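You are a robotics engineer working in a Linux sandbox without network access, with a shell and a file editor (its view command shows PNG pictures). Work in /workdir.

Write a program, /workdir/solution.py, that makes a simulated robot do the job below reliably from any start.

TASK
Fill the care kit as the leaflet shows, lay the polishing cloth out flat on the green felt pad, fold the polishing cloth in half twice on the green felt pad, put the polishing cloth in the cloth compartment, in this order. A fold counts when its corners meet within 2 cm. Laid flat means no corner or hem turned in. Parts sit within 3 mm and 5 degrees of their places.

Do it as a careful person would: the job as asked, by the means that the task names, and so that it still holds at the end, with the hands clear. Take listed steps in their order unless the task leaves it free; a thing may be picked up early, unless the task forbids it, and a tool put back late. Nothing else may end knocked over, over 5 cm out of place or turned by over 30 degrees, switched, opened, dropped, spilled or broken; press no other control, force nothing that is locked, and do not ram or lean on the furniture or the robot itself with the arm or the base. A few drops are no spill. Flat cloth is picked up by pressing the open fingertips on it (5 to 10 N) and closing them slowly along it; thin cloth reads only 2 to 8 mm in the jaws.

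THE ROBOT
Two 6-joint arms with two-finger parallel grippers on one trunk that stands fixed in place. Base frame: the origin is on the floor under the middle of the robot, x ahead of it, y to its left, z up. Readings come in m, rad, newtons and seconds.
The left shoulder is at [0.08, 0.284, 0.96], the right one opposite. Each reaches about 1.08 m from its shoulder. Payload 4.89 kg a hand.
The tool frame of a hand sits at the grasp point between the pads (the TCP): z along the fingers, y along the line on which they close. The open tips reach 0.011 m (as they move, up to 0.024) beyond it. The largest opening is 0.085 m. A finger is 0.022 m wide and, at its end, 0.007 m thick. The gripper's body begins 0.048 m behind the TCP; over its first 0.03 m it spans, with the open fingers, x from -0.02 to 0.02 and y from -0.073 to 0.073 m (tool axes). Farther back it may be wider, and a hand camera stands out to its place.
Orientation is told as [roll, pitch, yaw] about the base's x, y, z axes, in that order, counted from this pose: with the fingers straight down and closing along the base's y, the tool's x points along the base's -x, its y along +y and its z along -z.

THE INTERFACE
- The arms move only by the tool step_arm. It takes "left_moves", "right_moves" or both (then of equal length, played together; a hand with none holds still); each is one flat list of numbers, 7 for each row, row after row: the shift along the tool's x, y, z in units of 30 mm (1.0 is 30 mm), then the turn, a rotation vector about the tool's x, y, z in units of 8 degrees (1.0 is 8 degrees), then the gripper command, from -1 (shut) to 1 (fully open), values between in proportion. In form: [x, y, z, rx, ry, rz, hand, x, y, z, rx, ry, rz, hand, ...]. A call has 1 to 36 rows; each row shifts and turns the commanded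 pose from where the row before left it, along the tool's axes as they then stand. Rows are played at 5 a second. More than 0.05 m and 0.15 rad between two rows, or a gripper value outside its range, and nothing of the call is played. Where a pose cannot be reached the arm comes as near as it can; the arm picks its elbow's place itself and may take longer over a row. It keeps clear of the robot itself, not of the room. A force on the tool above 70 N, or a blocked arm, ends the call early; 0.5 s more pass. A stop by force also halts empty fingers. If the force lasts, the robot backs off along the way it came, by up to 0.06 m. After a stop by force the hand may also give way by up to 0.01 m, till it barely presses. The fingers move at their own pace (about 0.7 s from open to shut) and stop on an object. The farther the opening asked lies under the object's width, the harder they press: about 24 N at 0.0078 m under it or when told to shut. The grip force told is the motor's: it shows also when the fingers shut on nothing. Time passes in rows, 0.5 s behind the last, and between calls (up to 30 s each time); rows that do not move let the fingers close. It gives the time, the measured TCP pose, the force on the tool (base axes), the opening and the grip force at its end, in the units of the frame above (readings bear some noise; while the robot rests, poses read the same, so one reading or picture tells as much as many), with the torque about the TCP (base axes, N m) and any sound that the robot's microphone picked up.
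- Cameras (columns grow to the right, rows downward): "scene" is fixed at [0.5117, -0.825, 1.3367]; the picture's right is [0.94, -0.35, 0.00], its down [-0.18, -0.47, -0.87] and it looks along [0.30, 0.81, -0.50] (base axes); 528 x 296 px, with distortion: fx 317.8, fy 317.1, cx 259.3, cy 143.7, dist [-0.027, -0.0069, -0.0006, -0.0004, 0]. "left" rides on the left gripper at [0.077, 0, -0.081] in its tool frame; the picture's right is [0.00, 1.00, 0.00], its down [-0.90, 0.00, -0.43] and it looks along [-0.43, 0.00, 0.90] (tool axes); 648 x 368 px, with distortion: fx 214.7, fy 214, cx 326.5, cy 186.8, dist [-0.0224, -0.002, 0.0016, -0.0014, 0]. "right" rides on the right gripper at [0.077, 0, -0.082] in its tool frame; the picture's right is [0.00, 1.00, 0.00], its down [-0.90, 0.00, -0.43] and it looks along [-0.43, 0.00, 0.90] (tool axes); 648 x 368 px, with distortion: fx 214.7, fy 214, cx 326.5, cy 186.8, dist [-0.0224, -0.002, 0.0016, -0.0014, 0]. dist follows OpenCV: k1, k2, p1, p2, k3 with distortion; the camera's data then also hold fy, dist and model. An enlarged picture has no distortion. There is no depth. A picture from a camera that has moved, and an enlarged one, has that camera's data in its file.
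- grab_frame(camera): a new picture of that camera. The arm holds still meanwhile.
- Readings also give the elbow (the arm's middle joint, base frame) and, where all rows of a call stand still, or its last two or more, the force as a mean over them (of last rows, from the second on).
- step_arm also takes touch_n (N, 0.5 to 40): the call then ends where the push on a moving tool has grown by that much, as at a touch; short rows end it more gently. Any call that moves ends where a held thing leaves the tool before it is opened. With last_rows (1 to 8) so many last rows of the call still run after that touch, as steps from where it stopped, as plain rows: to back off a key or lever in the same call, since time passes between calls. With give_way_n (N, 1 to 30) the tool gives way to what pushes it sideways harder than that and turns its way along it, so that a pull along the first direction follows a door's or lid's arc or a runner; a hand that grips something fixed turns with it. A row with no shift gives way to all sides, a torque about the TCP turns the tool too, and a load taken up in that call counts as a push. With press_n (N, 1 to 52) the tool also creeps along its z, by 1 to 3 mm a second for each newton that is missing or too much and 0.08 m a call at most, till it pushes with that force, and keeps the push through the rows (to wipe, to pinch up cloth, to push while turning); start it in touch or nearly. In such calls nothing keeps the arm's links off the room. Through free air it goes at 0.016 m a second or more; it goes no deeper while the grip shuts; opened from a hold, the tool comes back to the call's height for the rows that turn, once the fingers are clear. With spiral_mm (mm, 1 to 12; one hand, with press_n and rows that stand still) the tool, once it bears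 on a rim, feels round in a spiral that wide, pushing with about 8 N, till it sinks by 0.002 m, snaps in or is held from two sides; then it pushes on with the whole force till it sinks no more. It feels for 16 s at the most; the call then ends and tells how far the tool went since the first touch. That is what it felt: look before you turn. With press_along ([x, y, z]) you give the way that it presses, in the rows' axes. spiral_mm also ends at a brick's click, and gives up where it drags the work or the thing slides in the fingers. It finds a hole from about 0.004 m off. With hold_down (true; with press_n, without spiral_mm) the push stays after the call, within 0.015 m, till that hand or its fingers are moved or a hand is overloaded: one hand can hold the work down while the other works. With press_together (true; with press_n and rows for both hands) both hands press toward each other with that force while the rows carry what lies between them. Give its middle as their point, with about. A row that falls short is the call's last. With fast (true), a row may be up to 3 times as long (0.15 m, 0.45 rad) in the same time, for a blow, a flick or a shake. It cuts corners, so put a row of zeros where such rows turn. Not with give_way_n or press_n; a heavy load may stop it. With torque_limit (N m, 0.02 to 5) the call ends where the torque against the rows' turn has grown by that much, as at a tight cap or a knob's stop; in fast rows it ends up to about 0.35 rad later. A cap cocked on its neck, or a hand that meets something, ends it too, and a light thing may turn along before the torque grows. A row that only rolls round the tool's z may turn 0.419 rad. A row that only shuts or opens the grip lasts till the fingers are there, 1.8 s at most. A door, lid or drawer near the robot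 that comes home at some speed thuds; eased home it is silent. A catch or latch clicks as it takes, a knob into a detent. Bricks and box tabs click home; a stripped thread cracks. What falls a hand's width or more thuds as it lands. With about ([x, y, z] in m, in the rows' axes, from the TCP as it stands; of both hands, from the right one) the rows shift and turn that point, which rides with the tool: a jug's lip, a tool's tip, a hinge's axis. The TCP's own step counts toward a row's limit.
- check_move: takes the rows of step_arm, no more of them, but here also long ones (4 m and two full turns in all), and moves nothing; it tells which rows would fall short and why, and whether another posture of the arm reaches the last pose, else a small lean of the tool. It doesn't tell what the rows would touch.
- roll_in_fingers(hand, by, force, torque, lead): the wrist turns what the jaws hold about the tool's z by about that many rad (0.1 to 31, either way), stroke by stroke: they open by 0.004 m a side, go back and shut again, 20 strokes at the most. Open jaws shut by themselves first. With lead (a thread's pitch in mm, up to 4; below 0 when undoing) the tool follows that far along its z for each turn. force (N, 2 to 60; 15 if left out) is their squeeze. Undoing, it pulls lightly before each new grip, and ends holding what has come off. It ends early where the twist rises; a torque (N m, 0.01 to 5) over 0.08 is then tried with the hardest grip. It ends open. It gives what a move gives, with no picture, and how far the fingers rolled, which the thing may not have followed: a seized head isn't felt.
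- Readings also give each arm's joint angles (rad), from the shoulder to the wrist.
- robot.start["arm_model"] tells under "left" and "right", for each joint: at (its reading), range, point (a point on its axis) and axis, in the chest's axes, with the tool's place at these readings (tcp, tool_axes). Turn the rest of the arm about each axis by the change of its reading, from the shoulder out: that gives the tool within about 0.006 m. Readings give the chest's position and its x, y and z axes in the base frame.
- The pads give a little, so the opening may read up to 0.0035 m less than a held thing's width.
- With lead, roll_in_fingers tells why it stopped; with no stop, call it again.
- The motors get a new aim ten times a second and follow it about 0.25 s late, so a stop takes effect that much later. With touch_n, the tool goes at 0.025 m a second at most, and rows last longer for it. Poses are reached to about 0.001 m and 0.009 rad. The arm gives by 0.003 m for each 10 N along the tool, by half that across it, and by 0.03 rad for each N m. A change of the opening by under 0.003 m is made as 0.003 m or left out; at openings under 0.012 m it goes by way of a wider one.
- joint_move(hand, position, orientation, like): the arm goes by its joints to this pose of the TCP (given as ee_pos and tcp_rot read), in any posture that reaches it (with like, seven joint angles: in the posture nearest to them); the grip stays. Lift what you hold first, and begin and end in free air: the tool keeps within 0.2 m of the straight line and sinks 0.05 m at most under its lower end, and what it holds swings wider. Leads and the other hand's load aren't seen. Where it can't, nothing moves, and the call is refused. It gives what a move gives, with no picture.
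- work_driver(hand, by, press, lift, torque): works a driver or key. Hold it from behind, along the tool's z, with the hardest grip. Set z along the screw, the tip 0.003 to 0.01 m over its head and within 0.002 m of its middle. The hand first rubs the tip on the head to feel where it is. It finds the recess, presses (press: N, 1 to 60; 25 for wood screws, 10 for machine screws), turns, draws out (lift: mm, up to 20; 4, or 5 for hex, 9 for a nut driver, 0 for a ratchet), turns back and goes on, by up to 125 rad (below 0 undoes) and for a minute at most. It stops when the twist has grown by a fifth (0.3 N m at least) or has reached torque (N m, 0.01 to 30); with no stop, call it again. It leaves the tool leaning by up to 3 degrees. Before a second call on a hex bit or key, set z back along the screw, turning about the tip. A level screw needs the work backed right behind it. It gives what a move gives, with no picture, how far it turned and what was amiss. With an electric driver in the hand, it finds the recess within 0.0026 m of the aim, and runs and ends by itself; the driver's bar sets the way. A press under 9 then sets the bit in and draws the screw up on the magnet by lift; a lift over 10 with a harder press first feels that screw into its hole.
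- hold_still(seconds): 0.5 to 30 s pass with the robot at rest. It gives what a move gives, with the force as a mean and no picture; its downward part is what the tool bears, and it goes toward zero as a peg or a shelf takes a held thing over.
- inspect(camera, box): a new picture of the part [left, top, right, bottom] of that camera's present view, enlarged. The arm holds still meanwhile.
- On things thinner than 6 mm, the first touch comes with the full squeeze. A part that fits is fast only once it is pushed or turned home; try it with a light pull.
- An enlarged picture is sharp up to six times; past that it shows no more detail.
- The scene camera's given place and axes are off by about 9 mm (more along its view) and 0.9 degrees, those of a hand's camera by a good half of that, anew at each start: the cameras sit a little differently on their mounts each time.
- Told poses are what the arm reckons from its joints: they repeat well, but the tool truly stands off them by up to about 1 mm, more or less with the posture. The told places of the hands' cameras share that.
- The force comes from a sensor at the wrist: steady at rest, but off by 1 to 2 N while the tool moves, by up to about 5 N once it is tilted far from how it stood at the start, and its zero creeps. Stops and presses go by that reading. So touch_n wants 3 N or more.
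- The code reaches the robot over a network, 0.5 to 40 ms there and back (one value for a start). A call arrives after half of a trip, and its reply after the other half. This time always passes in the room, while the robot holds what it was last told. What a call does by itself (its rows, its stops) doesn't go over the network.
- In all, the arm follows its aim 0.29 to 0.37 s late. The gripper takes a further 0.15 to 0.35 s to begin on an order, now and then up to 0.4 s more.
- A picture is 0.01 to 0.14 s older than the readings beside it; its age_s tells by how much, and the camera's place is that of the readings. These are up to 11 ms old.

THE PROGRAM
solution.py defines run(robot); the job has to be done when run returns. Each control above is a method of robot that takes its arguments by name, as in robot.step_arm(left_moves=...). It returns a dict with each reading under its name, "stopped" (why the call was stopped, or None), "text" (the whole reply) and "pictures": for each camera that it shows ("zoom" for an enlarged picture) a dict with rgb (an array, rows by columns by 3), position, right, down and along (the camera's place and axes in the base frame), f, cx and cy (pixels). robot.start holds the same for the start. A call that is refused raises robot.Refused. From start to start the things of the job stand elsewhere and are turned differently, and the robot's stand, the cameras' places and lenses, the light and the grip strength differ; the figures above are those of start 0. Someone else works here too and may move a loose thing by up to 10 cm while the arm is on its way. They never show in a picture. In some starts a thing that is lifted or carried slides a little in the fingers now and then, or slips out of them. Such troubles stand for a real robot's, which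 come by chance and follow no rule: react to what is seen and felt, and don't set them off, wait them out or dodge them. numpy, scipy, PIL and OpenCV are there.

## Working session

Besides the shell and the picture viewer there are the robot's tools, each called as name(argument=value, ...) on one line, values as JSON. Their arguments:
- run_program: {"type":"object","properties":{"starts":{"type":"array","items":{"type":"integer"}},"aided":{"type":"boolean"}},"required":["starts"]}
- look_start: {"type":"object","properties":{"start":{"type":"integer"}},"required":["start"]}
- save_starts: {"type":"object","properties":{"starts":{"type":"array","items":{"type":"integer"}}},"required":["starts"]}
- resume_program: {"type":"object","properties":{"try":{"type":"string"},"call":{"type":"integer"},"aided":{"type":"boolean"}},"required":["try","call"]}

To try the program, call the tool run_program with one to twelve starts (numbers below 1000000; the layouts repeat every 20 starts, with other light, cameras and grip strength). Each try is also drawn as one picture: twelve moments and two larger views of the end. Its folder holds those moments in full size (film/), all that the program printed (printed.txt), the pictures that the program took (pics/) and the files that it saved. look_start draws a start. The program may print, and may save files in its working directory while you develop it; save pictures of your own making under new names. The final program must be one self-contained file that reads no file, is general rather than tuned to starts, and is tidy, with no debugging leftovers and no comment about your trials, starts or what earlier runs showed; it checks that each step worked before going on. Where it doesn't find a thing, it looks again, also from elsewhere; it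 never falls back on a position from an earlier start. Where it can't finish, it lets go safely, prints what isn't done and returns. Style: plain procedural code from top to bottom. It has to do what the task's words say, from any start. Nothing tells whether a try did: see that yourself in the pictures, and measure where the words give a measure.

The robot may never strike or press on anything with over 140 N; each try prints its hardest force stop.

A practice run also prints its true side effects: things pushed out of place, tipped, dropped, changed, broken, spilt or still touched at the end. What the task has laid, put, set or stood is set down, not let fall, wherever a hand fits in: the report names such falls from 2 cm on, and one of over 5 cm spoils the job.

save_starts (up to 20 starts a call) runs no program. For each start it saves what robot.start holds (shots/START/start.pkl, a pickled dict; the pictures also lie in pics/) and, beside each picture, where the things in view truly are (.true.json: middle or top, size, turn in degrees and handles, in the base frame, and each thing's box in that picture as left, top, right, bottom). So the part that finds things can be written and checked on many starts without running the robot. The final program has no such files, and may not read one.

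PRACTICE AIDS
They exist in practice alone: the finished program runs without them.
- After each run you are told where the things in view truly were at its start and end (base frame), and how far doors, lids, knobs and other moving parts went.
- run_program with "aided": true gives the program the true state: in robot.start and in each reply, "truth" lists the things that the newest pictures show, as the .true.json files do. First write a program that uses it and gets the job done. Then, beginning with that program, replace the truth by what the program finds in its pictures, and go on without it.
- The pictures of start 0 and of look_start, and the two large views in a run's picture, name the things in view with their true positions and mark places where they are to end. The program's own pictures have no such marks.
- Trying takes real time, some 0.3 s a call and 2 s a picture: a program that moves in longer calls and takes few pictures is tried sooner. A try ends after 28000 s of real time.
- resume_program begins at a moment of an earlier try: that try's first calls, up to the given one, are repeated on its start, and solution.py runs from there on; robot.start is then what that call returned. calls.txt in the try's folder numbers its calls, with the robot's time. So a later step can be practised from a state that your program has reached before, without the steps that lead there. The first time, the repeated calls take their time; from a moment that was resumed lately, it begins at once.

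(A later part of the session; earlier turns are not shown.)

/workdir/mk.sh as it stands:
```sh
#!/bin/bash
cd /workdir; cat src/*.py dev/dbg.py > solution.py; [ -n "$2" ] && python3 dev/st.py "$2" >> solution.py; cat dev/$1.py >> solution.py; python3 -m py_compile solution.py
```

```bash
cd /workdir; cat src/50_spread.py src/60_fold.py
```

```text
# ---------------------------------------------------------------- laying the cloth out

SIDE = 0.294
CELL = 0.001
SNAG_FORCE = 6


def pad_top():
    return S["table"] + PAD_SIZE[2]


def cloth_points(pic, centre, half, z, in_tray=False):
    """The cloth as points a millimetre apart at the height z; none if it is not there."""
    pics = without([pic], packed_shapes() + ([] if in_tray else [tray_points(0.004)]))
    plan = plan_view(pics, "cloth on pine" if in_tray else "cloth", centre, half, [z], CELL)
    cells = grid(centre, half, z, CELL)
    labels, _ = ndimage.label(ndimage.binary_closing((plan > 0.5) & (cells[..., 0] > S["edge"] + 0.002)))
    sizes = np.bincount(labels.ravel())
    sizes[0] = 0
    return cells[(sizes > max(0.4 * sizes.max(), 0.003 / CELL ** 2))[labels]]


def area(points):
    return len(points) * CELL ** 2


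def farthest(points, way):
    return points[(points @ way).argmax()]


def leftward(way):
    return np.cross(UP, way)


def corners_of(points):
    """The cloth's corners, anticlockwise from the far left one, and the width of the bluntest."""
    skew = wrap(np.radians(cv2.minAreaRect(points[:, :2].astype(np.float32) * 1000)[2]), QUARTER)
    corners, blunt = [], 0.0
    for k in range(4):
        way = heading(skew + (k + 0.5) * QUARTER)
        corners.append(farthest(points, way))
        blunt = max(blunt, np.ptp(points[(points - corners[-1]) @ way > -0.005] @ leftward(way)))
    return np.array(corners), blunt


def sight_cloth():
    """The cloth, wherever it lies on the bench."""
    for x, y in ((-0.05, 0.28), (-0.05, 0.0), (0.0, 0.5)):
        move("left", view_pose("left", S["pad"], x, y, 0.27), step=0.048, width=0)
        points = cloth_points(look("left"), here("left")[:3], 0.5, S["table"] + 0.01)
        if len(points):
            return points
    raise Stuck("the cloth was not found")


def holds_cloth(hand):
    return 0.0007 < opening(hand) < 0.009


def grasp_tip(heap):
    """Take the raised corner of the heap by its faces, with the left hand."""
    outward, pitch = heading(np.radians(-139)), np.radians(38)
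    near = farthest(heap, outward) - 0.04 * outward
    close = cloth_points(look_down("left", near, 0.14, 0.2), near, 0.12, S["table"] + 0.009)
    if not len(close):
        return False
    tip = farthest(close, outward)
    yaw = bearing(heap.mean(0) - tip) + 0.1
    spot = at_height(tip, S["table"] + 0.011 * np.sin(pitch) + 0.002) + 0.011 * heading(yaw)
    q = pose(spot, yaw, pitch * heading(yaw)[:2])
    back = shifted(q, -0.04 * heading(yaw) + 0.005 * UP)
    move("left", shifted(back, 0.06 * UP), back, width=0.028)
    move("left", q, step=0.01)
    set_grip(["left"], 0)
    return holds_cloth("left")


def corner_pose(spot, yaw, slant):
    """The left hand's pose with a corner in it; the slant lets the cloth's diagonal hang straight."""
    return reachable("left", spot, yaw, -slant * heading(yaw)[:2])


def hang_before_edge(y, yaw):
    """Lift the held cloth clear and let it down before the table's edge."""
    x, low, high, start = S["edge"], S["table"] + 0.025, S["table"] + 0.38, here("left")
    lifted = 0.9 * at_height(start, S["table"] + 0.13) + 0.1 * vec(x, y, high)
    move("left", reachable("left", lifted, start[3], start[4:] / 2),
         pose(vec(x + 0.1, (start[1] + y) / 2, high), (start[3] + yaw) / 2),
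         corner_pose(vec(x - 0.12, y, high), yaw, 0.8), corner_pose(vec(x - 0.12, y, low + 0.125), yaw, 0.8), step=0.035)
    move("left", corner_pose(vec(x - 0.035, y, low), yaw, 0.8), step=0.02)


def drag(way):
    """Draw the held cloth along a way. Where it catches on the table's edge, lift it free and go on."""
    for slope in (0.7, 1.0, 1.3, 1.5):
        if move("left", *way, step=0.005, touch_n=SNAG_FORCE) or not touched():
            break
        q = here("left")
        span = max(q[0] - S["edge"], 0.03)
        freeing = [shifted(q, vec(span * np.cos(a) - span, 0, span * np.sin(a))) for a in (0.5 * slope, slope)]
        move("left", shifted(q, vec(-0.012, 0, 0.005)), *freeing, step=0.02)
        move("left", shifted(freeing[1], 0.02 * vec(np.cos(slope), 0, np.sin(slope))), step=0.005, touch_n=SNAG_FORCE)
        move("left", freeing[0], shifted(q, vec(-0.012, 0, 0)), step=0.02)
        way = [p for p in way if apart(p, way[-1]) < apart(q, way[-1])]
    return holds_cloth("left") and apart(here("left"), way[-1]) < 0.012


def wing_spans(axis):
    """How far the held cloth reaches to the right and to the left of the line along which it was drawn."""
    points = cloth_points(look("right"), S["pad"][:3] + (0, 0.08, 0), 0.36, pad_top())
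    aside = (points - here("left")[:3]) @ leftward(heading(axis))
    return -aside.min(initial=0), aside.max(initial=0)


def draw_onto_pad(yaw):
    """Draw the held cloth over the table's edge, which opens it, and swing it round square onto the pad."""
    arc = [placed(S["pad"], vec(0.118, -0.118, PAD_SIZE[2] + 0.012))]
    for k in range(8):
        arc.insert(0, at_height(arc[0] - 0.036 * heading((k - 7.5) * np.pi / 32 - 0.87), S["table"] + 0.02))
    hang_before_edge(arc[0][1], yaw)
    straight = [corner_pose(vec(S["edge"] + 0.12, *arc[0][1:]), yaw, 0.8), corner_pose(arc[0], yaw, 0.5)]
    if not drag(straight) or min(wing_spans(0)) < 0.155:
        return False
    swing = [corner_pose(arc[k], yaw - k * np.pi / 32, 0.5 - 0.05 * k) for k in range(1, 9)]
    return drag(swing)


def let_go(hands, width=0.03):
    set_grip(hands, width)
    follow({hand: [shifted(here(hand), 0.08 * UP - 0.015 * tool_axes(here(hand))[:, 2])] for hand in hands}, 0.03)


def lay_corner_down():
    q, ahead = here("left"), heading(-QUARTER / 2)
    low = shifted(q, 0.008 * ahead + (pad_top() + 0.008 - q[2]) * UP)
    way = [low, shifted(low, 0.016 * ahead + 0.005 * UP), shifted(low, 0.03 * ahead + 0.006 * UP),
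           shifted(low, 0.02 * ahead + 0.08 * UP)]
    follow({"left": [reachable("left", p[:3], p[3], p[4:]) for p in way]}, 0.008, widths=[0, 0.032, 0.032, 0.032])
    stroke(q[:3] - 0.014 * ahead, 0.015 * ahead)


def stroke(spot, shift):
    """Press the shut fingertips on the cloth and slide it along with them."""
    hand = "left" if spot[1] > S["pad"][1] or spot[0] > S["pad"][0] else "right"
    if hand == "right":
        move("left", pose(vec(S["edge"] + 0.1, S["pad"][1] + 0.2, S["table"] + 0.28)), step=0.048)
    q = reachable(hand, at_height(spot, pad_top()) + shift + 0.02 * UP)
    q = shifted(q, -shift - 0.02 * UP)
    move(hand, reachable(hand, q[:3] + 0.1 * UP), shifted(q, 0.015 * UP), width=0)
    move(hand, shifted(q, -0.008 * UP), step=0.004, touch_n=3)
    q = shifted(here(hand), -0.0015 * UP)
    move(hand, q, shifted(q, shift), step=0.006)
    move(hand, shifted(q, shift + 0.01 * UP), reachable(hand, q[:3] + shift + 0.1 * UP))
    if hand == "right":
        watch_pad()


def squared(corners):
    """Where the corners of the smooth cloth belong if its longer diagonal stays as it lies."""
    k = int(apart(corners[1], corners[3]) > apart(corners[0], corners[2]))
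    middle, out = (corners[k] + corners[k + 2]) / 2, unit(corners[k] - corners[k + 2])
    return np.array([middle + SIDE / np.sqrt(2) * turn((j - k) * QUARTER) @ out for j in range(4)])


def on_pad(points, margin):
    return np.abs((points - S["pad"][:3]) @ turn(S["pad"][3]))[:, :2].max() < PAD_SIZE[0] / 2 + margin


def smoothed_corners():
    """Stroke the pleats out of the cloth. Returns its corners if it then lies flat on the pad, else None."""
    for strokes_left in (3, 2, 1, 0):
        points = cloth_points(look_down("left", S["pad"][:3], 0.3, 0.5), S["pad"][:3], 0.26, pad_top() + 0.001)
        if area(points) < 0.75 * SIDE ** 2:
            return None
        corners, blunt = corners_of(points)
        lacks = squared(corners) - corners
        slack = np.linalg.norm(lacks, axis=1)
        if slack.max() < (0.006 if strokes_left > 1 else 0.01):
            return corners if blunt < 0.022 and area(points) > 0.93 * SIDE ** 2 and on_pad(corners, 0.015) else None
        for k in np.flatnonzero(slack > 0.005) if strokes_left else ():
            stroke(corners[k] + 0.03 * unit(points.mean(0) - corners[k]), lacks[k] + 0.002 * unit(lacks[k]))
    return None


def watch_pad():
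    """Put the right hand where its camera sees the pad and the left arm has room."""
    move("right", pose(vec(S["edge"] + 0.02, S["pad"][1] - 0.22, S["table"] + 0.28), 0, (0, 0.35)), step=0.048, width=0)


def spread_cloth():
    """Lay the heap out flat on the pad. Returns the cloth's corners."""
    watch_pad()
    for _ in range(4):
        if grasp_tip(sight_cloth()):
            break
        let_go(["left"])
    else:
        raise Stuck("no corner of the cloth could be taken")
    for attempt in range(6):
        if draw_onto_pad(QUARTER if attempt % 2 else 0.2 - QUARTER):
            break
    else:
        raise Stuck("the cloth did not open")
    lay_corner_down()
    corners = smoothed_corners()
    if corners is None:
        raise Stuck("the cloth does not lie flat")
    return corners
# ---------------------------------------------------------------- folding the cloth and putting it away

PINCH_WIDTH = 0.033
OVERHANG = 0.027
HEM_PITCH = 1.1
CREASE_PITCH = 1.2
TOE_IN = {"left": 0.1, "right": -0.4}


def pinch_pose(hand, spot, yaw, lean):
    """The pose for a pinch of flat cloth; it leans only in the plane of the pads, as far as reach demands."""
    while True:
        q = pose(spot + 0.011 * abs(np.sin(lean)) * UP + 0.02 * lean * heading(yaw), yaw, lean * heading(yaw)[:2])
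        outward = np.sign((spot - S["base"][hand]) @ heading(yaw))
        if stretch(hand, shifted(q, 0.01 * UP)) < LONGEST_STRETCH + 0.005 or abs(lean) > 0.6:
            return q
        lean += 0.03 * outward


def pinch(poses):
    """Press the open fingertips on the flat cloth, shut them slowly and lift it a little.

    Returns whether each hand has a clean, thin ridge; if not, the cloth is put down again.
    """
    follow({hand: [reachable(hand, q[:3] + 0.07 * UP, q[3], q[4:]), shifted(q, 0.01 * UP)]
            for hand, q in poses.items()}, widths=[PINCH_WIDTH] * 2)
    pressed = {}
    for hand, q in poses.items():
        move(hand, shifted(q, 0.004 * UP), shifted(q, -0.01 * UP), step=0.004, touch_n=3)
        pressed[hand] = shifted(q, (here(hand)[2] - q[2] - 0.0033) * UP)
    follow({hand: [q] * 8 for hand, q in pressed.items()}, widths=[*np.linspace(PINCH_WIDTH, 0, 7), 0])
    if all(0.0007 < opening(hand) < 0.004 for hand in poses):
        follow({hand: [shifted(q, 0.025 * UP)] for hand, q in pressed.items()}, 0.012)
        if all(holds_cloth(hand) for hand in poses):
            return True
    follow({hand: [shifted(q, 0.008 * UP)] for hand, q in pressed.items()}, 0.012)
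    let_go(list(poses))
    return False


def strip_middle():
    """The y of the folded cloth's middle: on the pad, and where both arms reach it."""
    return np.clip(0.13, S["pad"][1] - 0.075, S["pad"][1] + 0.075)


def far_hem(spots, along):
    """From the left hand as it stands: where the strip's far end is, in line with each of these spots."""
    centre = np.mean(spots, 0)
    points = cloth_points(look("left", centre, 0.2), centre, 0.12, pad_top() + 0.002)
    in_line = [points[np.abs((points - spot) @ leftward(along)) < 0.01] - spot for spot in spots]
    return np.array([spot + along * ((line @ along).max() if len(line) else 0) for spot, line in zip(spots, in_line)])


def pinch_middles(corners, aside):
    """Pinch the middles of the cloth's far and near hems."""
    poses = {}
    for hand, left, right, side, lean in (("left", corners[0], corners[3], -1, 0.0), ("right", corners[1], corners[2], 1, 0.1)):
        hem = unit(right - left)
        spot = left + (max(apart(left, right) / 2, SIDE / 2 - 0.001) + aside) * hem + side * 0.015 * leftward(hem)
        poses[hand] = pinch_pose(hand, at_height(spot, pad_top()), bearing(leftward(hem)), lean)
    return pinch(poses)


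def fold_once():
    """Lift the pinched cloth so that it hangs double, and lay it down on the pad as a strip.

    The strip is then drawn toward the robot till its end juts out over the table's edge.
    """
    start = {hand: here(hand) for hand in HANDS}
    span, skew = apart(start["left"], start["right"]), bearing(start["left"] - start["right"])
    first = at_height(start["left"] + start["right"], 2 * pad_top()) / 2

    def carry(way, step):
        follow({hand: [reachable(hand, middle + side * span * heading(angle), start[hand][3] + angle - skew,
                                 start[hand][4:]) for middle, angle in way]
                for hand, side in (("left", 0.5), ("right", -0.5))}, step)

    last, left = vec(S["pad"][0] - 0.025, strip_middle() - 0.074, pad_top()), vec(0, 1, 0)
    carry([(first + 0.08 * UP, skew), (first + 0.15 * UP, skew), (last + 0.17 * left + 0.17 * UP, 0)], 0.02)
    carry([(last + behind * left + height * UP, 0)
           for behind, height in ((0.17, 0.135), (0.14, 0.125), (0.08, 0.08), (0, 0.012))], 0.015)
    last = vec(S["edge"] - 0.003 + span / 2, last[1], pad_top() + 0.012)
    for _ in range(3):
        if not all(holds_cloth(hand) for hand in HANDS):
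            break
        carry([(last, 0.025)], 0.012)
        end = far_hem([at_height(here("left"), pad_top()) + (0.02, 0.105, 0)], vec(1, 0, 0))[0]
        lack = OVERHANG - SIDE + end[0] - S["edge"]
        if -0.005 < lack < 0.003:
            break
        last[0] -= np.clip(lack if lack > 0 else lack - 0.008, -0.03, 0.03)
    held = all(holds_cloth(hand) for hand in HANDS)
    let_go(HANDS)
    return held


def sight_folded(height, size, thickness):
    """The folded cloth's points, its corners, and the way from its near end to its far end."""
    park("right")
    spot = vec(S["pad"][0] - 0.03, strip_middle(), S["table"])
    points = cloth_points(look_down("left", spot, height, size), spot, 0.24, pad_top() + thickness)
    if not len(points):
        return points, np.zeros((4, 3)), vec(1, 0, 0)
    corners = corners_of(points)[0] * (1, 1, 0) + pad_top() * UP
    return points, corners, unit(corners[0] + corners[3] - corners[1] - corners[2])


def is_neat(points, along, length, width):
    """Whether the cloth fills a rectangle that is no larger than this."""
    sides = (np.ptp(points @ along), np.ptp(points @ leftward(along))) if len(points) else (0, 0)
    return 0.8 * length < sides[0] < length and 0.75 * width < sides[1] < width and area(points) > 0.8 * np.prod(sides)


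def hem_pose(hand, tip, along, pitch):
    """A hand's pose on a hem that runs across a direction. It is pitched forward as far as reach demands."""
    while True:
        tilt = Rotation.from_rotvec(-pitch * leftward(along)) * Rotation.from_rotvec(-TOE_IN[hand] * along)
        q = pose_of(tip, tilt.as_matrix() @ tool_axes(pose(tip, bearing(along) - np.sign(TOE_IN[hand]) * QUARTER)))
        if stretch(hand, q) < LONGEST_STRETCH or pitch > 0.7:
            return q
        pitch += 0.02


def follow_hem(way, along, step, widths=None):
    """Move both hands; each entry of the way holds their fingertips' places and their pitch."""
    return follow({hand: [hem_pose(hand, tips[k], along, pitch) for tips, pitch in way]
                   for k, hand in enumerate(HANDS)}, step, widths)


def grasp_hem(near, along):
    """Take the strip's drooping end by its faces; the lower fingers swing it up before the jaws shut."""
    def jaws(gap, ahead, height):
        lower = near + ahead * along + height * UP
        return lower + gap / 2 * (np.cos(HEM_PITCH) * along + np.sin(HEM_PITCH) * UP), HEM_PITCH

    aside = np.outer((1, -1), leftward(along))
    way_in = [(near + 0.1 * aside + 0.18 * UP, 0.4), (near + 0.02 * aside - 0.04 * along + 0.08 * UP, 0.9),
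              jaws(0.056, -0.045, -0.03), jaws(0.056, -0.02, -0.03), jaws(0.056, 0.005, -0.03)]
    closing = [(0.056, 0.005, -0.024), (0.05, 0.005, -0.018), (0.044, 0.004, -0.012), (0.038, 0.002, -0.006),
               (0.032, 0, -0.001), (0.024, 0, 0.001), (0.016, -0.001, 0.002), (0.008, -0.002, 0.003)] + [(0, 0, 0.006)] * 3
    if follow_hem(way_in, along, 0.035, [0.056] * 5):
        follow_hem([jaws(*stage) for stage in closing], along, 0.02, [stage[0] for stage in closing])
        if all(0.0007 < opening(hand) < 0.005 for hand in HANDS):
            return True
    follow_hem(way_in[::-1], along, 0.035, [0.056] * 5)
    return False


def fold_again(corners, along):
    """Turn the end of the strip that juts out over onto its other end."""
    far_left, near_left, near_right, far_right = corners
    near = np.array([near_left - 0.022 * leftward(along), near_right + 0.026 * leftward(along)])
    near -= np.outer(near[:, 0] - S["edge"] + 0.009, along) / along[0]
    far = far_left - np.outer((0.022, 0.022 + apart(*near)), unit(far_left - far_right))
    bite = SIDE - np.linalg.norm(far - near, axis=1)
    if bite.min() < 0.004 or not grasp_hem(near, along):
        return False

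    def arch(end, stations):
        middle, half = (near + end) / 2, (end - near) / 2
        follow_hem([(middle - share * np.cos(a) * half + (0.019 + share * np.linalg.norm(half[0]) * np.sin(a)) * UP, pitch)
                    for a, share, pitch in stations], along, 0.02)

    arch(far - np.outer(bite + 0.026, along),
         ((0.4, 1, 0.9), (0.8, 1, 0.6), (1.2, 0.98, 0.3), (1.57, 0.97, 0), (1.95, 0.96, -0.15)))
    end = far_hem(far, along) - np.outer(bite + 0.013, along)
    arch(end, ((2.35, 0.96, -0.2), (2.75, 0.97, -0.1), (np.pi, 1, 0)))
    held = all(opening(hand) > 0.0007 for hand in HANDS)
    follow_hem([(end + ahead * along + height * UP, 0) for ahead, height in ((0.012, 0.019), (0.03, 0.016), (0.03, 0.046))],
               along, 0.005, [0.03] * 3)
    follow_hem([(end + 0.04 * np.outer((1, -1), leftward(along)) + 0.13 * UP, 0)], along, 0.04)
    return held


def fold_cloth(corners):
    """Fold the flat cloth twice. Returns the packet's points and its direction."""
    for aside in (0, -0.003, 0.003, 0):
        if pinch_middles(corners, aside):
            break
        watch_pad()
        corners = smoothed_corners()
        if corners is None:
            raise Stuck("the cloth no longer lies flat")
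    else:
        raise Stuck("the cloth could not be pinched")
    fold_once()
    for _ in range(3):
        strip, corners, along = sight_folded(0.26, 0.44, 0.002)
        if not is_neat(strip, along, 0.3, 0.175):
            raise Stuck("the first fold is not neat")
        if fold_again(corners, along):
            break
    packet, _, along = sight_folded(0.22, 0.36, 0.005)
    if not is_neat(packet, along, 0.175, 0.175):
        raise Stuck("the second fold is not neat")
    return packet, along


def slide_to_edge(points, along):
    """Press the packet's last fold into a crease and draw it by that till it juts out over the table's edge.

    The crease ties the top layer to the bottom one, so that the layers do not slide on each other.
    Returns the y at which it juts out.
    """
    across = leftward(along)
    middle = ((points @ across).max() + (points @ across).min()) / 2
    spot = farthest(points[np.abs(points @ across - middle) < 0.001], -along) + 0.012 * along
    rim = placed(S["pad"], vec(-PAD_SIZE[0] / 2, spot[1] - S["pad"][1], 0))[0]

    def level(x):
        return np.interp(x, (rim - 0.012, rim - 0.004), (S["table"] + 0.0005, pad_top()))

    q = pinch_pose("right", at_height(spot, level(spot[0])), bearing(along), 0)
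    move("right", reachable("right", q[:3] + 0.1 * UP, q[3], q[4:]), shifted(q, 0.025 * UP), width=0.04)
    move("right", shifted(q, 0.005 * UP), step=0.004)
    move("right", shifted(q, -0.01 * UP), step=0.002, touch_n=3)
    height, last = here("right")[2] - 0.003 - level(q[0]), S["edge"] - 0.005
    way = [pose(vec(x, q[1], level(x) + height)) for x in (rim + 0.012, rim - 0.004, rim - 0.012, last) if x < q[0]]
    move("right", shifted(here("right"), -0.003 * UP), *way, step=0.006)
    move("right", shifted(here("right"), 0.06 * UP), step=0.015)
    return q[1]


def grasp_crease(y):
    """Take the crease that juts out by its faces; the lower finger comes up under it as the jaws shut."""
    def jaws(gap, ahead, height):
        lower = vec(S["edge"] + ahead, y, S["table"] + height)
        return pose(lower + gap / 2 * vec(np.cos(CREASE_PITCH), 0, np.sin(CREASE_PITCH)), -QUARTER, (CREASE_PITCH, 0))

    way_in = [pose(vec(S["edge"] - 0.04, y, S["table"] + 0.09), -QUARTER, (0.8, 0)),
              jaws(0.048, -0.045, -0.022), jaws(0.048, -0.02, -0.022), jaws(0.048, -0.004, -0.022)]
    closing = [(0.04, -0.004, -0.014), (0.032, -0.004, -0.007), (0.024, -0.004, -0.002),
               (0.016, -0.004, 0), (0.008, -0.004, 0.001)] + [(0, -0.004, 0.003)] * 3
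    if move("right", *way_in, step=0.025, width=0.048):
        follow({"right": [jaws(*stage) for stage in closing]}, 0.02, [stage[0] for stage in closing])
        if holds_cloth("right"):
            return True
    move("right", *way_in[::-1], step=0.025, width=0.048)
    return False


def lay_in_compartment():
    """Lift the held packet till it hangs, and draw it over the tray's wall, which keeps its layers together."""
    ahead = heading(wrap(S["tray"][3], np.pi))
    left, floor, q = leftward(ahead), placed(S["tray"], COMPARTMENT), here("right")

    def at(y, height, pitch):
        return reachable("right", floor + y * left + height * UP, bearing(ahead), pitch * left[:2])

    peel = [pose(q[:3] + (x, 0, z), -QUARTER, (pitch, 0)) for x, z, pitch in ((0, 0.04, 1.0), (0.03, 0.1, 0.6), (0.08, 0.18, 0.1))]
    move("right", *peel, at(0.13, 0.19, 0), step=0.02)
    move("right", at(0.125, 0.145, 0), at(0.08, 0.135, 0.2), at(0.02, 0.09, 0.5), at(-0.03, 0.045, 0.5), at(-0.058, 0.018, 0.4),
         step=0.014)
    q = shifted(here("right"), 0.005 * left)
    follow({"right": [q, q, shifted(q, 0.03 * UP - 0.012 * left), shifted(q, 0.1 * UP - 0.02 * left)]}, 0.015, [0.022] * 4)


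def lies_in_compartment():
    pic = view_tray(COMPARTMENT[1])
    floor = placed(S["tray"], COMPARTMENT)
    points = cloth_points(pic, floor, 0.16, floor[2] + 0.008, in_tray=True)
    return area(points) > 0.6 * (SIDE / 2) ** 2 and np.abs((points - floor) @ turn(S["tray"][3]))[:, :2].max() < 0.098


def stow_cloth(packet, along):
    park("left")
    view_tray(COMPARTMENT[1])
    for _ in range(3):
        if len(packet) and grasp_crease(slide_to_edge(packet, along)):
            break
        packet, _, along = sight_folded(0.22, 0.36, 0.005)
        park("left")
    else:
        raise Stuck("the folded cloth could not be taken")
    lay_in_compartment()
    if not lies_in_compartment():
        raise Stuck("the cloth does not lie within its compartment")
```

```bash
cd /workdir; cat src/35_survey.py src/40_kit.py src/70_run.py
```

```text
# ---------------------------------------------------------------- getting to know the bench

TOUCH_GAP = 0.0016


class Stuck(Exception):
    """The job cannot go on."""


def view_pose(hand, place, x, y, z, yaw=0.0, lean=0.0):
    return reachable(hand, placed(place, vec(x, y, z)), place[3] + yaw, lean * heading(place[3])[:2])


def look_down(hand, spot, height, size):
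    """An enlarged picture of a place from straight above it, with the fingers shut."""
    move(hand, reachable(hand, vec(spot[0] + 0.1 * (0.3 - height), spot[1], S["table"] + height)), step=0.048, width=0)
    return look(hand, spot, size)


def park(hand):
    """Take a hand up and off to its own side."""
    q = here(hand)
    high = max(q[2], S["table"] + 0.2)
    side = S["pad"][1] + (0.36 if hand == "left" else -0.5)
    move(hand, reachable(hand, at_height(q, high), q[3]), pose(vec(S["edge"], side, S["table"] + 0.25)), step=0.048)


def sight_pad():
    pic = prepared(S["robot"].start["pictures"]["left"], "left", here("left"), opening("left"))
    for y, lean in ((0.2, (0, 0)), (0.3, (0.3, -0.3)), (0.4, (0.3, 0.3))):
        pad = find_pad(pic, 0.75)
        if pad is not None:
            return pad
        move("left", pose(vec(0.65, y, 1.1), 0, lean), width=0)
        pic = look("left")
    raise Stuck("the felt pad was not found")


def feel_table():
    """The table's height, from a touch on the pad."""
    spot = placed(S["pad"], vec(-0.06, 0.05, 0))
    move("left", pose(spot + 0.04 * UP), step=0.048)
    move("left", pose(spot - 0.05 * UP), step=0.005, touch_n=3)
    if not touched():
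        raise Stuck("the felt pad is not where it was seen")
    return here("left")[2] - PAD_SIZE[2] - TOUCH_GAP


def sight_tray(near, hidden=lambda: []):
    """The tray's place, seen from above a point or else from both sides of it."""
    for aside in (0.0, -0.15, 0.15):
        move("right", view_pose("right", vec(*near[:2], S["table"], 0), -0.15, aside, 0.24, 0, -0.1), step=0.048)
        tray = find_tray(without([look("right")], hidden()), near, 0.25)
        if tray is not None:
            return tray
    raise Stuck("the tray was not found")


def overview(aside=0.0):
    """Two pictures of the table's front part, from which the loose parts are placed."""
    pics = []
    tray = vec(*S["tray"][:3], 0)
    for y in sorted((0.08, -0.22), key=lambda y: abs(tray[1] + y - here("right")[1])):
        q = view_pose("right", tray, -0.15 + abs(aside), y + aside, 0.22, 3 * aside, -0.2)
        move("right", q, step=0.048, width=0)
        pics.append(look("right"))
    if S["end"] is None:
        start = vec(S["edge"] + 0.12, tray[1] - 0.18, S["table"])
        end = table_ends(pics, start, vec(0, -1, 0), np.linspace(-0.1, 0.1, 21))
        S["end"] = start[1] - (end or 0.4)
    spot_parts(pics, tray[:3] + (-0.08, -0.05, 0), 0.45)


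def survey():
    """Find the pad, the table and the tray, and with them how the hand cameras truly sit."""
    S.update(packed=[], loose={}, tray=None, end=None)
    S["pad"] = sight_pad()
    move("left", view_pose("left", S["pad"], -0.06, 0, 0.24), step=0.048, width=0)
    S["grey"].clear()
    pics = {"left": [look("left")], "right": []}
    again = find_pad(pics["left"][0], S["pad"][2])
    S["pad"] = S["pad"] if again is None else again
    S["pad"][2] = S["table"] = feel_table()
    move("left", shifted(here("left"), 0.1 * UP), step=0.048)
    S["grip"]["right"] = 0
    S["tray"] = sight_tray(S["pad"][:3] + (0.05, -0.4, 0))
    for left, right in (((-0.04, 0.02, 0.22, 1.4), (-0.03, -0.10, 0.13, 1.4)),
                        ((-0.08, 0.10, 0.12, 0, 0.5), (-0.06, -0.08, 0.24, 0, 0.45)),
                        ((-0.04, 0.00, 0.22, -1.5), (-0.03, -0.13, 0.13, -1.4))):
        follow({"left": [view_pose("left", S["pad"], *left)], "right": [view_pose("right", S["tray"], *right)]}, 0.048)
        for hand in HANDS:
            pics[hand].append(look(hand))
    S["pad"] = fit_edges(pics["left"], S["pad"], pad_model, (0.02, 0.008, 0.004), calibrate=True)[0]
    S["tray"] = fit_edges(pics["right"], S["tray"], tray_model, (0.016, 0.008, 0.004, 0.003), calibrate=True)[0]
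    rim = placed(S["pad"], vec(-PAD_SIZE[0] / 2, 0, 0))
    corrected = [aimed(pic, S["mount"]["left"]) for pic in pics["left"]]
    margin = table_ends(corrected, rim, vec(-1, 0, 0), np.linspace(-0.15, 0.15, 31))
    if margin is None:
        raise Stuck("the table's front edge was not found")
    S["edge"] = rim[0] - margin
    park("left")


# ---------------------------------------------------------------- filling the kit

CAMERA_BOX = ((0.02, 0.0, -0.14), (0.10, 0.035, -0.09))
HOVER = 0.118
POCKET_DEPTH = TRAY_PLATE - TRAY_FLOOR

# Where a pocket is felt for, in steps along the pads (the way in which a part can slide) and across them.
PROBE_STEP = 0.0015
PROBES = ((0, 0), (1, 0), (-1, 0), (0, 1), (0, -1), (1, 1), (-1, -1), (1, -1), (-1, 1),
          (2, 0), (-2, 0), (0, 2), (0, -2), (3, 0), (-3, 0), (4, 0), (-4, 0))


def tray_rims():
    """Points on the tops of the tray's walls and of its divider."""
    rims = [rectangle_edges((0, 0), np.subtract(TRAY_SIZE[:2], 2 * inset), z, 0.004, 0)[0]
            for inset in (0, TRAY_WALL) for z in (TRAY_SIZE[2], TRAY_SIZE[2] - 0.006)]
    divider = [(x, y, TRAY_SIZE[2]) for x in np.arange(-0.096, 0.097, 0.004) for y in (-0.031, -0.025)]
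    return placed(S["tray"], np.concatenate(rims + [divider]))


def obstacles(but=None):
    return np.concatenate([tray_rims()] + packed_shapes(0) + loose_shapes(but, 0))


def clearance(q, width, points, more=()):
    """The least gap between these points and the hand."""
    local = (points[np.linalg.norm(points[:, :2] - q[:2], axis=1) < 0.13] - q[:3]) @ tool_axes(q)
    local[:, 1] = np.abs(local[:, 1])
    gap = 0.05
    for low, high in (*finger_boxes(width), CAMERA_BOX, *more):
        out = np.maximum(low - local, local - high)
        gap = (np.linalg.norm(np.maximum(out, 0), axis=1) + np.minimum(out.max(1), 0)).min(initial=gap)
    return gap


def grasp_pose(name, place, grasp):
    """The hand's pose on a part that stands at a place. It leans only in the plane of the pads."""
    yaw = place[3] + grasp["turn"]
    height = PARTS[name]["hold"] + 0.011 * abs(np.sin(grasp["lean"])) - tip_shortfall(grasp["width"])
    return pose(place[:3] + grasp["along"] * heading(yaw) + height * UP, yaw, grasp["lean"] * heading(yaw)[:2])


def within_reach(q):
    outward = arm_plane("right", q[:3])
    return abs(q[3] - outward) < 2.9 and all(stretch("right", shifted(q, z * UP)) < LONGEST_STRETCH for z in (0, 0.1))


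def plan_grasp(name, goal):
    """The grasp, and the turns of the part at both ends, that leave the fingers the most room."""
    part, place, near = PARTS[name], S["loose"][name], obstacles(but=name)
    if np.size(part["size"]) == 1:
        kinds = [dict(turn=0.0, along=0.0, width=part["width"])]
        starts, ends = np.radians(range(-130, 131, 10)), goal[3] + np.radians(range(-100, 101, 5))
    else:
        kinds = [dict(turn=0.0, along=a, width=part["size"][1]) for a in (0, -0.012, 0.012, -0.022, 0.022)]
        kinds += [dict(turn=QUARTER, along=0.0, width=part["size"][0])]
        starts, ends = wrap(place[3], np.pi) + np.pi * vec(-1, 0, 1), goal[3] + np.pi * vec(-1, 0)
    options = []
    for kind in kinds:
        for end in ends:
            for lean in np.arange(0, 0.45, 0.03) * np.sign(np.cos(end + kind["turn"] - arm_plane("right", goal[:3]))):
                grasp = dict(kind, lean=lean, end=end - goal[3])
                q = grasp_pose(name, vec(*goal[:3], end), grasp)
                if within_reach(q) and abs(q[3]) < 2:
                    room = clearance(q, kind["width"] + 0.005, near)
                    worth = min(room, 0.004) - 0.0004 * abs(q[3]) - 0.004 * abs(lean) - 0.05 * abs(kind["along"])
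                    options.append((worth - 0.003 * (kind["width"] > 0.07), room, grasp))
                    break
    best = None
    for worth, room, grasp in sorted(options, key=lambda option: -option[0])[:8]:
        for start in starts:
            for spare in (0.02, 0.012):
                trial = dict(grasp, start=start, open=min(grasp["width"] + spare, WIDEST))
                q = grasp_pose(name, vec(*place[:3], start), trial)
                if within_reach(q):
                    gap = clearance(q, trial["open"], near)
                    total = worth + min(gap, 0.008) + 0.1 * spare - 0.0005 * abs(start - goal[3] - grasp["end"])
                    if best is None or total > best[0]:
                        best = (total, dict(trial, room=min(room, gap)))


def start_place(name, grasp):
    place = S["loose"][name]
    is_round = np.size(PARTS[name]["size"]) == 1
    return vec(*place[:3], grasp["start"] + (0 if is_round else wrap(place[3] - grasp["start"], np.pi)))


def rise(hand, z):
    q = here(hand)
    if q[2] < z - 0.005:
        move(hand, shifted(q, (z - q[2]) * UP))


def pick_part(name, goal):
    """Take hold of a part. Returns the grasp, or None if the part was not where it had been seen."""
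    grasp = plan_grasp(name, goal)
    for _ in range(3):
        if grasp is None:
            return None
        seen = S["loose"][name]
        q = grasp_pose(name, start_place(name, grasp), grasp)
        move("right", shifted(q, (S["table"] + HOVER - q[2]) * UP), step=0.048, width=grasp["open"])
        pic = look("right", seen[:3] + 0.03 * UP, 0.24)
        if not parts_unmoved(pic):
            return None
        S["loose"][name], met = fit_part(without([pic], loose_shapes(but=name))[0], name, S["loose"][name])
        if met < 0.35:
            return None
        q = grasp_pose(name, start_place(name, grasp), grasp)
        if apart(seen, S["loose"][name]) < 0.012 and \
                clearance(q, grasp["open"], obstacles(but=name)) > min(grasp["room"], 0.004) - 0.002:
            break
        grasp = plan_grasp(name, goal)
    else:
        return None
    clear = shifted(q, (height_of(name) - PARTS[name]["hold"] + 0.012) * UP)
    move("right", clear)
    move("right", q, step=0.005, touch_n=5)
    if S["now"]["stopped"]:
        return None
    settle("right", q)
    set_grip(["right"], 0)
    if not holds_part(grasp):
        set_grip(["right"], grasp["open"])
        return None
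    return grasp


def held_place(name, grasp):
    """Where the part in the right hand is, going by the hand's pose."""
    q = here("right")
    yaw = q[3] - grasp["turn"]
    return vec(*(q[:3] - grasp_pose(name, vec(0, 0, 0, yaw), grasp)[:3]), yaw)


def holds_part(grasp):
    return abs(opening("right") - grasp["width"] + 0.001) < 0.004


def seat_pose(name, grasp):
    return grasp_pose(name, pocket_place(name) + (0, 0, 0, grasp["end"]), grasp)


def carry_part(name, grasp, q):
    """Bring the held part over a pose, no higher than what stands on the way demands."""
    part, start, near = PARTS[name], here("right"), obstacles(but=name)
    half = np.max(part["size"]) / 2 + abs(grasp["along"])
    load = ((-half, 0, -0.03), (half, half, part["hold"] + half * abs(grasp["lean"])))
    for z in grasp_pose(name, vec(0, 0, S["table"], 0), grasp)[2] + np.arange(0.042, 0.12, 0.006):
        a, b = shifted(start, max(z - start[2], 0) * UP), shifted(q, (z - q[2]) * UP)
        if min(clearance(a + (b - a) * k, grasp["width"], near, [load]) for k in np.linspace(0.1, 0.9, 25)) > 0.006:
            break
    return move("right", a, step=0.02) and move("right", b, step=0.03) and holds_part(grasp)


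def track_tray(pic, hidden=()):
    """Follow the tray, which lies loose, in a picture. False if it is no longer close to its place."""
    masked = without([pic], packed_shapes() + loose_shapes() + list(hidden))
    place, met = fit_edges(masked, S["tray"], tray_model, (0.008, 0.004, 0.002))
    if met > 0.6:
        S["tray"] = place
    return met > 0.6


def lower_onto(q, above):
    """Go straight down on a pose till the hand or its load touches. Returns how far short of it that is."""
    start = shifted(q, above * UP)
    move("right", start, step=0.02)
    settle("right", start)
    move("right", shifted(q, -0.003 * UP), step=0.003, touch_n=4)
    return here("right")[2] - q[2]


def seat_part(name, grasp, probes):
    """Lower the held part into its pocket; where it lands on the rim, try again close by."""
    seat, short = seat_pose(name, grasp), POCKET_DEPTH + 0.004
    for along, across in probes:
        short = lower_onto(shifted(seat, PROBE_STEP * turn(seat[3]) @ vec(along, across, 0)), short + 0.005)
        if 0.003 < short < 0.8 * POCKET_DEPTH:
            move("right", shifted(here("right"), -(short + 0.002) * UP), step=0.003, touch_n=9)
        if not holds_part(grasp):
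            return False
        if here("right")[2] - seat[2] < 0.6 * POCKET_DEPTH:
            return True
        move("right", shifted(here("right"), 0.005 * UP))
    return False


def pack_part(name):
    """Take a part to its pocket. If it will not go in, it is set down again where it stood."""
    grasp = pick_part(name, pocket_place(name))
    if grasp is None:
        return False
    back = here("right")
    del S["loose"][name]

    def in_hand():
        return [part_points(name, held_place(name, grasp), 0.006)]

    for probes in (PROBES[:5], PROBES[:9], PROBES):
        if not carry_part(name, grasp, seat_pose(name, grasp)):
            break
        if not track_tray(look("right", pocket_place(name)[:3], 0.26), in_hand()):
            S["tray"] = sight_tray(S["tray"][:3], in_hand)
        elif seat_part(name, grasp, probes):
            S["packed"].append(name)
            break
    if name not in S["packed"] and holds_part(grasp) and carry_part(name, grasp, back):
        lower_onto(back, 0.02)
    set_grip(["right"], grasp["width"] + 0.005)
    return name in S["packed"]


def view_tray(y):
    """A picture from above a point on the tray's middle line, with the tray's place brought up to date."""
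    for _ in range(2):
        pic = look_down("right", placed(S["tray"], vec(0, y, TRAY_PLATE)), 0.19, 0.34)
        if track_tray(pic):
            break
        S["tray"] = sight_tray(S["tray"][:3])
    return pic


def empty_pockets():
    pic = view_tray(-0.1)
    return []


def fill_kit():
    overview()
    for name in PARTS:
        for attempt in range(4):
            if attempt or name not in S["loose"]:
                S["tray"] = sight_tray(S["tray"][:3])
                overview((0, 0, 0.06, -0.06)[attempt])
            done = name in S["loose"] and pack_part(name)
            rise("right", S["table"] + HOVER)
            if done:
                break
        else:
            raise Stuck(f"the {name} could not be packed")
    empty_pockets()


# ---------------------------------------------------------------- the job

def leave():
    """Set down on the pad whatever the hands still hold, and take them clear."""
    holding = [hand for hand in HANDS if S["grip"][hand] == 0 and opening(hand) > 0.0007]
    if holding:
        start = np.mean([here(hand)[:3] for hand in holding], 0)
        over = placed(S["pad"], vec(-0.06, 0, 0.3))
        follow({hand: [shifted(here(hand), (over[2] - start[2]) * UP), shifted(here(hand), over - start)] for hand in holding})
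        follow({hand: [shifted(here(hand), -0.28 * UP)] for hand in holding}, 0.005, touch_n=4)
        let_go(holding, max(opening(hand) for hand in holding) + 0.02)
    for hand in HANDS:
        park(hand)


def run(robot):
    begin(robot)
    to_do = ["fill the care kit", "lay the cloth out flat", "fold the cloth twice", "put the cloth in its compartment"]
    try:
        survey()
        fill_kit()
        to_do.pop(0)
        corners = spread_cloth()
        to_do.pop(0)
        packet, along = fold_cloth(corners)
        to_do.pop(0)
        stow_cloth(packet, along)
        print("The job is done.")
    except (Stuck, robot.Refused) as reason:
        print(f"Stopped, as {reason}. Not done: {'; '.join(to_do)}.")
    if "edge" in S:
        leave()
```

```bash
cd /workdir; cat dev/dbg.py; echo ------; cat dev/r_full.py; echo ------; cat dev/x2.tpl; echo -----; cat dev/x.sh; echo ----; cat dev/lg.sh
```

```text
# ---- dev helpers
import pickle, time, sys, traceback
D = dict(n=0, calls=0, truth={}, t0=time.time())
def log(*a):
    with open('log.txt', 'a') as f: print(*a, file=f)
def r3(v, k=4): return np.round(np.array(v, float), k).tolist()
def who():
    return '/'.join([f.name for f in traceback.extract_stack()[:-2] if f.name not in ('follow', 'move', '<module>', 'run', 'look', 'call', 'wrapped', '<lambda>', '<listcomp>','<dictcomp>') and f.filename == who.__code__.co_filename][-2:])
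class Spy:
    def __init__(s, robot): s.r = robot; s.start = robot.start; s.Refused = robot.Refused
    def __getattr__(s, name):
        def call(**kw):
            r = getattr(s.r, name)(**kw); D['calls'] += 1
            D['truth'].update({t['name']: t for t in r.get('truth') or []})
            if name in ('grab_frame', 'inspect'):
                pic = dict(list(r['pictures'].values())[0]); h = kw['camera']; pic.update(hand=h, truth=r.get('truth'))
                if h in HANDS: pic.update(q=here(h), width=opening(h))
                pic['S'] = {k: v for k, v in S.items() if k not in ('robot', 'now') and not callable(v)}
                D['n'] += 1; D['last'] = r.get('truth'); tag = f"{D['n']:03d}_{who().split('/')[-1]}"
                pickle.dump(pic, open(tag + '.pkl', 'wb')); log(f"#{D['calls']} PIC {tag} {h}")
            else:
                old = S['now']; S['now'] = r
                for h in HANDS:
                    if h + '_moves' in kw or kw.get('hand') == h:
                        extra = [l[:160] for l in r['text'].split('\n') if not l.startswith(('chest', 'left joints', 'right joints', 'left_', 'right_', 't:', 'stopped'))]
                        log(f"#{D['calls']} t={r['t']:.1f} {who()} {h[0]} q={r3(here(h))} F={r[h+'_wrist_force']} w={r[h+'_width']}", (r['stopped'] or '')[:90], extra or '')
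                S['now'] = old
            return r
        return call
def keep(tag): pickle.dump({k: v for k, v in S.items() if k not in ('robot', 'now') and not callable(v)}, open(f'{tag}.state', 'wb')); log('STATE', tag, D['calls'])
def hook(name, after):
    f = globals()[name]
    def wrapped(*a, **k):
        out = f(*a, **k)
        try: after(out, *a, **k)
        except Exception as e: log('hook', name, repr(e))
        return out
    globals()[name] = wrapped
def seen(name): return {t['name']: t for t in D.get('last') or []}.get(name)
hook('fit_part', lambda o, pic, n, pl: log('   fit', n, r3(o[0]), round(o[1], 2), 'err', seen(n) and r3((o[0][:2] - seen(n)['centre'][:2]) * 1000, 1), seen(n) and seen(n)['centre']))
hook('track_tray', lambda o, *a: log('   tray', o, r3(S['tray']), [(t['name'], t.get('centre'), t.get('yaw')) for t in D.get('last') or [] if 'tray' in t['name'] or (t['name'] in PARTS and t['name'] not in S['loose'] and t['name'] not in S['packed'])]))
hook('spot_parts', lambda o, *a: log('   spot', {n: round(apart(p, D['truth'][n]['centre']) * 1000) if n in D['truth'] else r3(p) for n, p in S['loose'].items()}))
hook('plan_grasp', lambda o, *a: log('   plan', o and {k: round(float(v), 3) for k, v in o.items()}))
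hook('survey', lambda o: (log('   survey', {k: r3(S[k]) for k in ('pad', 'tray', 'edge', 'table')}, {h: r3(S['mount'][h] * 1000, 1) for h in HANDS}), keep('survey')))
def spy(tag, at=None, size=0.5):
    pic = D.get('scene')
    if pic is None: pic = D['scene'] = dict(position=vec(0.5117,-0.825,1.3367), right=vec(.94,-.35,0), down=vec(-.18,-.47,-.87), along=vec(.3,.81,-.5))
    at = vec(S['pad'][0]-0.12, S['pad'][1]-0.03, 0.76) if at is None else at
    d = at - pic['position']; z = d @ pic['along']; u = 318*(d@pic['right'])/z+259; v = 317*(d@pic['down'])/z+144; s = 318*size/z/2
    r = S['robot'].r.inspect(camera='scene', box=[int(max(0,u-s*1.4)), int(max(0,v-s*0.8)), int(min(528,u+s*1.4)), int(min(296,v+s*0.8))]); D['calls'] += 1; D['n'] += 1
    pickle.dump(dict(rgb=r['pictures']['zoom']['rgb'][::-1,::-1]), open(f"{D['n']:03d}_spy_{tag}.pkl", 'wb'))
    t = {t['name']: t for t in r.get('truth') or []}.get('polishing cloth'); log(f"#{D['calls']} SPY", tag, t and (t['own_corners'], t['top_z'], t['lies_open']))
def cl():
    t = seen('polishing cloth'); return t and (t['own_corners'], t['top_z'], t['lies_open'])
hook('cloth_points', lambda o, *a, **k: cl() and log('   cloth', cl(), gaps(seen('polishing cloth'))))
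def resume(robot, state):
    import base64
    now = robot.start if 'left_ee_pos' in robot.start else robot.step_arm(left_moves=[0]*6+[-1])
    key = min(state, key=lambda k: abs(k[0] + 1 - now['t'])); log('resume', key, now['t'])
    S.clear(); S.update(pickle.loads(base64.b64decode(state[key]))); S['robot'] = Spy(robot); S['now'] = now
    for h in HANDS: S['grip'][h] = 0 if opening(h) < 0.01 else opening(h)
def quick(robot):
    begin(Spy(robot)); T = {t['name']: t for t in robot.start['truth']}; p = T['green felt pad']['top']
    S.update(pad=vec(p[0], p[1], 0.74, 0), table=0.74, edge=p[0] - 0.2, tray=vec(p[0] + 0.067, p[1] - 0.385, 0.74, 0), packed=[], loose={}, end=-0.6)
    c = T['cork block']['centre']; D['seed'] = int(robot.start['pictures']['scene']['rgb'].sum()) % 100000
def peek(cam='scene', box=(100, 90, 300, 210), tag=None):
    r = S['robot'].r.inspect(camera=cam, box=list(box)); D['calls'] += 1
    if tag: D['n'] += 1; pickle.dump(dict(rgb=r['pictures']['zoom']['rgb'][::-1,::-1]), open(f"{D['n']:03d}_spy_{tag}.pkl", 'wb'))
    return {t['name']: t for t in r.get('truth') or []}.get('polishing cloth')
def gaps(t):
    c = np.array(t['own_corners']); d = np.linalg.norm(c[:, None] - c, axis=-1) * 1000
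    return sorted(np.round(d[np.triu_indices(4, 1)]).astype(int).tolist())
def order():
    c = np.array(seen('polishing cloth')['own_corners']); m = c.mean(0)
    S['order'] = [int(np.argmax((c - m) @ heading((k + 0.5) * QUARTER))) for k in range(4)]
def signed(t=None, skew=0.0):
    """NL-FL, NR-FR, FR-FL in strip axes (along, across), mm"""
    t = t or seen('polishing cloth'); c = np.array(t['own_corners'])[S['order']] @ turn(skew) * 1000
    return dict(far=r3(c[0] - c[3], 0), near=r3(c[1] - c[2], 0), flap=r3(((c[1] + c[2]) - (c[0] + c[3])) / 2, 0), gaps=gaps(t), top=t['top_z'], open=t['lies_open'])
def spy_pinch():
    for h, i, j in (('left', 0, 3), ('right', 1, 2)):
        t = peek() if h == 'left' else t
        if t:
            d = np.linalg.norm((np.array(t['own_corners'])[S['order']] - here(h)[:3])[:, :2], axis=1) * 1000
            print('   pinch', h, 'top', round(d[i]), 'bottom', round(d[j]), 'w', opening(h))
hook('wing_spans', lambda o, *a: log('   spans', r3(o, 3)))
hook('corners_of', lambda o, p: log('   corners', r3(o[0][:, :2], 3), 'blunt', round(o[1], 3), 'area', round(area(p) / SIDE ** 2, 3)))
def raw(t=None):
    t = t or peek(); return t and np.round(np.array(t['own_corners'])[S['order']] * 1000).astype(int).tolist()
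def short(t=None):
    d = signed(t); return [[int(v) for v in d[k]] for k in ('far', 'near', 'flap')] + ['max', max(d['gaps']) if max(d['gaps']) < 200 else d['gaps'][1]]
def side(tag, at, size=0.1):
    pic = look('left', at, size)
------

def _held(name, grasp):
    t = seen(name)
    if t:
        e = (vec(*t['centre']) - held_place(name, grasp)[:3] - height_of(name) / 2 * UP) * 1000
        log('   held', name, r3(e, 1), t.get('yaw'))
        if np.abs(e).max() > 3: log('   ! held', name, r3(e, 1))
_seat = seat_part
def seat_part(name, grasp, probes):
    _held(name, grasp); D['probes'] = 0; ok = _seat(name, grasp, probes)
    D.setdefault('pr', []).append(D['probes'])
    if not ok: log('   ! seat failed', name)
    return ok
hook('lower_onto', lambda o, *a: D.update(probes=D.get('probes', 0) + 1))
hook('sight_tray', lambda o, *a: S['packed'] and log('   ! sight_tray', r3(o)))
def _kit(o):
    keep('kit'); T = D['truth']; tr = T['care kit tray']; place = vec(*tr['centre'][:2], 0.74, np.radians(tr['yaw'] + 90))
    e = {n: np.linalg.norm(vec(*T[n]['centre']) - placed(place, vec(*POCKETS[n], TRAY_FLOOR + height_of(n) / 2))) for n in PARTS}
    log('   = kit', round(S['now']['t']), 'probes', ''.join(map(str, D.get('pr', []))), 'worst', round(max(e.values()) * 1000))
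hook('fill_kit', _kit)
hook('draw_onto_pad', lambda o, *a: D.update(draws=D.get('draws', 0) + 1))
hook('stroke', lambda o, *a: D.update(strokes=D.get('strokes', 0) + 1))
def _flat(o):
    if seen('polishing cloth'): order()
    keep('flat'); log('   = flat', o is not None, 'draws', D.get('draws'), 'strokes', D.get('strokes'), cl() and (cl()[1:], gaps(seen('polishing cloth'))))
hook('smoothed_corners', _flat)
hook('pinch', lambda o, p: log('   = pinch', o, [opening(h) for h in p]))
hook('grasp_hem', lambda o, *a: log('   = hem', o, [opening(h) for h in HANDS]))
hook('grasp_crease', lambda o, *a: log('   = crease', o, opening('right')))
def _neat(o, points, along, length, width):
    sides = (np.ptp(points @ along), np.ptp(points @ leftward(along))); tag = 'strip' if length > 0.2 else 'packet'
    keep(tag); log('   =', tag, o, r3(sides, 3), round(area(points) / np.prod(sides), 3), seen('polishing cloth') and short())
hook('is_neat', _neat)
hook('lies_in_compartment', lambda o: log('   = end', o, seen('polishing cloth') and short()))
def report():
    for l in open('log.txt'):
        l = l.rstrip()
        if l.startswith(('   !', '   =', 'hook')): print(l.strip()[:150].replace('np.float64', ''))
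        elif 'stopped in' in l and 'as was asked' not in l or 'left the tool' in l or ('TOUCH' in l or 'as was asked' in l) and ('pick_part' in l or 'drag' in l): print('!', l[:45], l[l.find(' w='):][:70])
    print(round(S['now']['t']), round(time.time() - D['t0']))
_run = run
def run(robot):
    try: _run(Spy(robot))
    finally: report()
------

_follow = follow
def follow(ways, *a, **k):
    out = _follow(ways, *a, **k); w = [f.name for f in traceback.extract_stack()]
    if 'right' in ways and D.get('on'):
        if 'grasp_crease' in w: side('a', vec(S['edge'] + 0.02, here('right')[1], 0.745), 0.17); print('grasp', opening('right'), short())
        if 'lay_in_compartment' in w: spy('lay', here('right')[:3] - 0.05 * UP, 0.25); print('lay', opening('right'), raw())
    return out
def run(robot):
    resume(robot, STATE); PARAMS
    p, c, along = sight_folded(0.22, 0.36, 0.005); print(short())
    move('left', pose(vec(S['edge'] + 0.05, c[1][1] + 0.08, 0.81), -1.57, (0, -1.1))); D['on'] = 1
    if grasp_crease(slide_to_edge(p, along)):
        park('left'); lay_in_compartment(); print(lies_in_compartment(), short())
-----
#!/bin/bash
# x.sh template 'params' state
cd /workdir; python3 -c "
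import sys; open('dev/r_x.py','w').write(open('dev/$1.tpl').read().replace('PARAMS', sys.argv[1]))" "$2"; ./mk.sh r_x "$3"
----
sed -e 's/pack_part\///; s/seat_part\/seat_part/seat/; s/q=\[//; s/stopped in row [0-9]* ([a-z]* hand): //; s/the force on the tool changed by as much as was asked.*/TOUCH/' | cut -c1-${1:-135}
```

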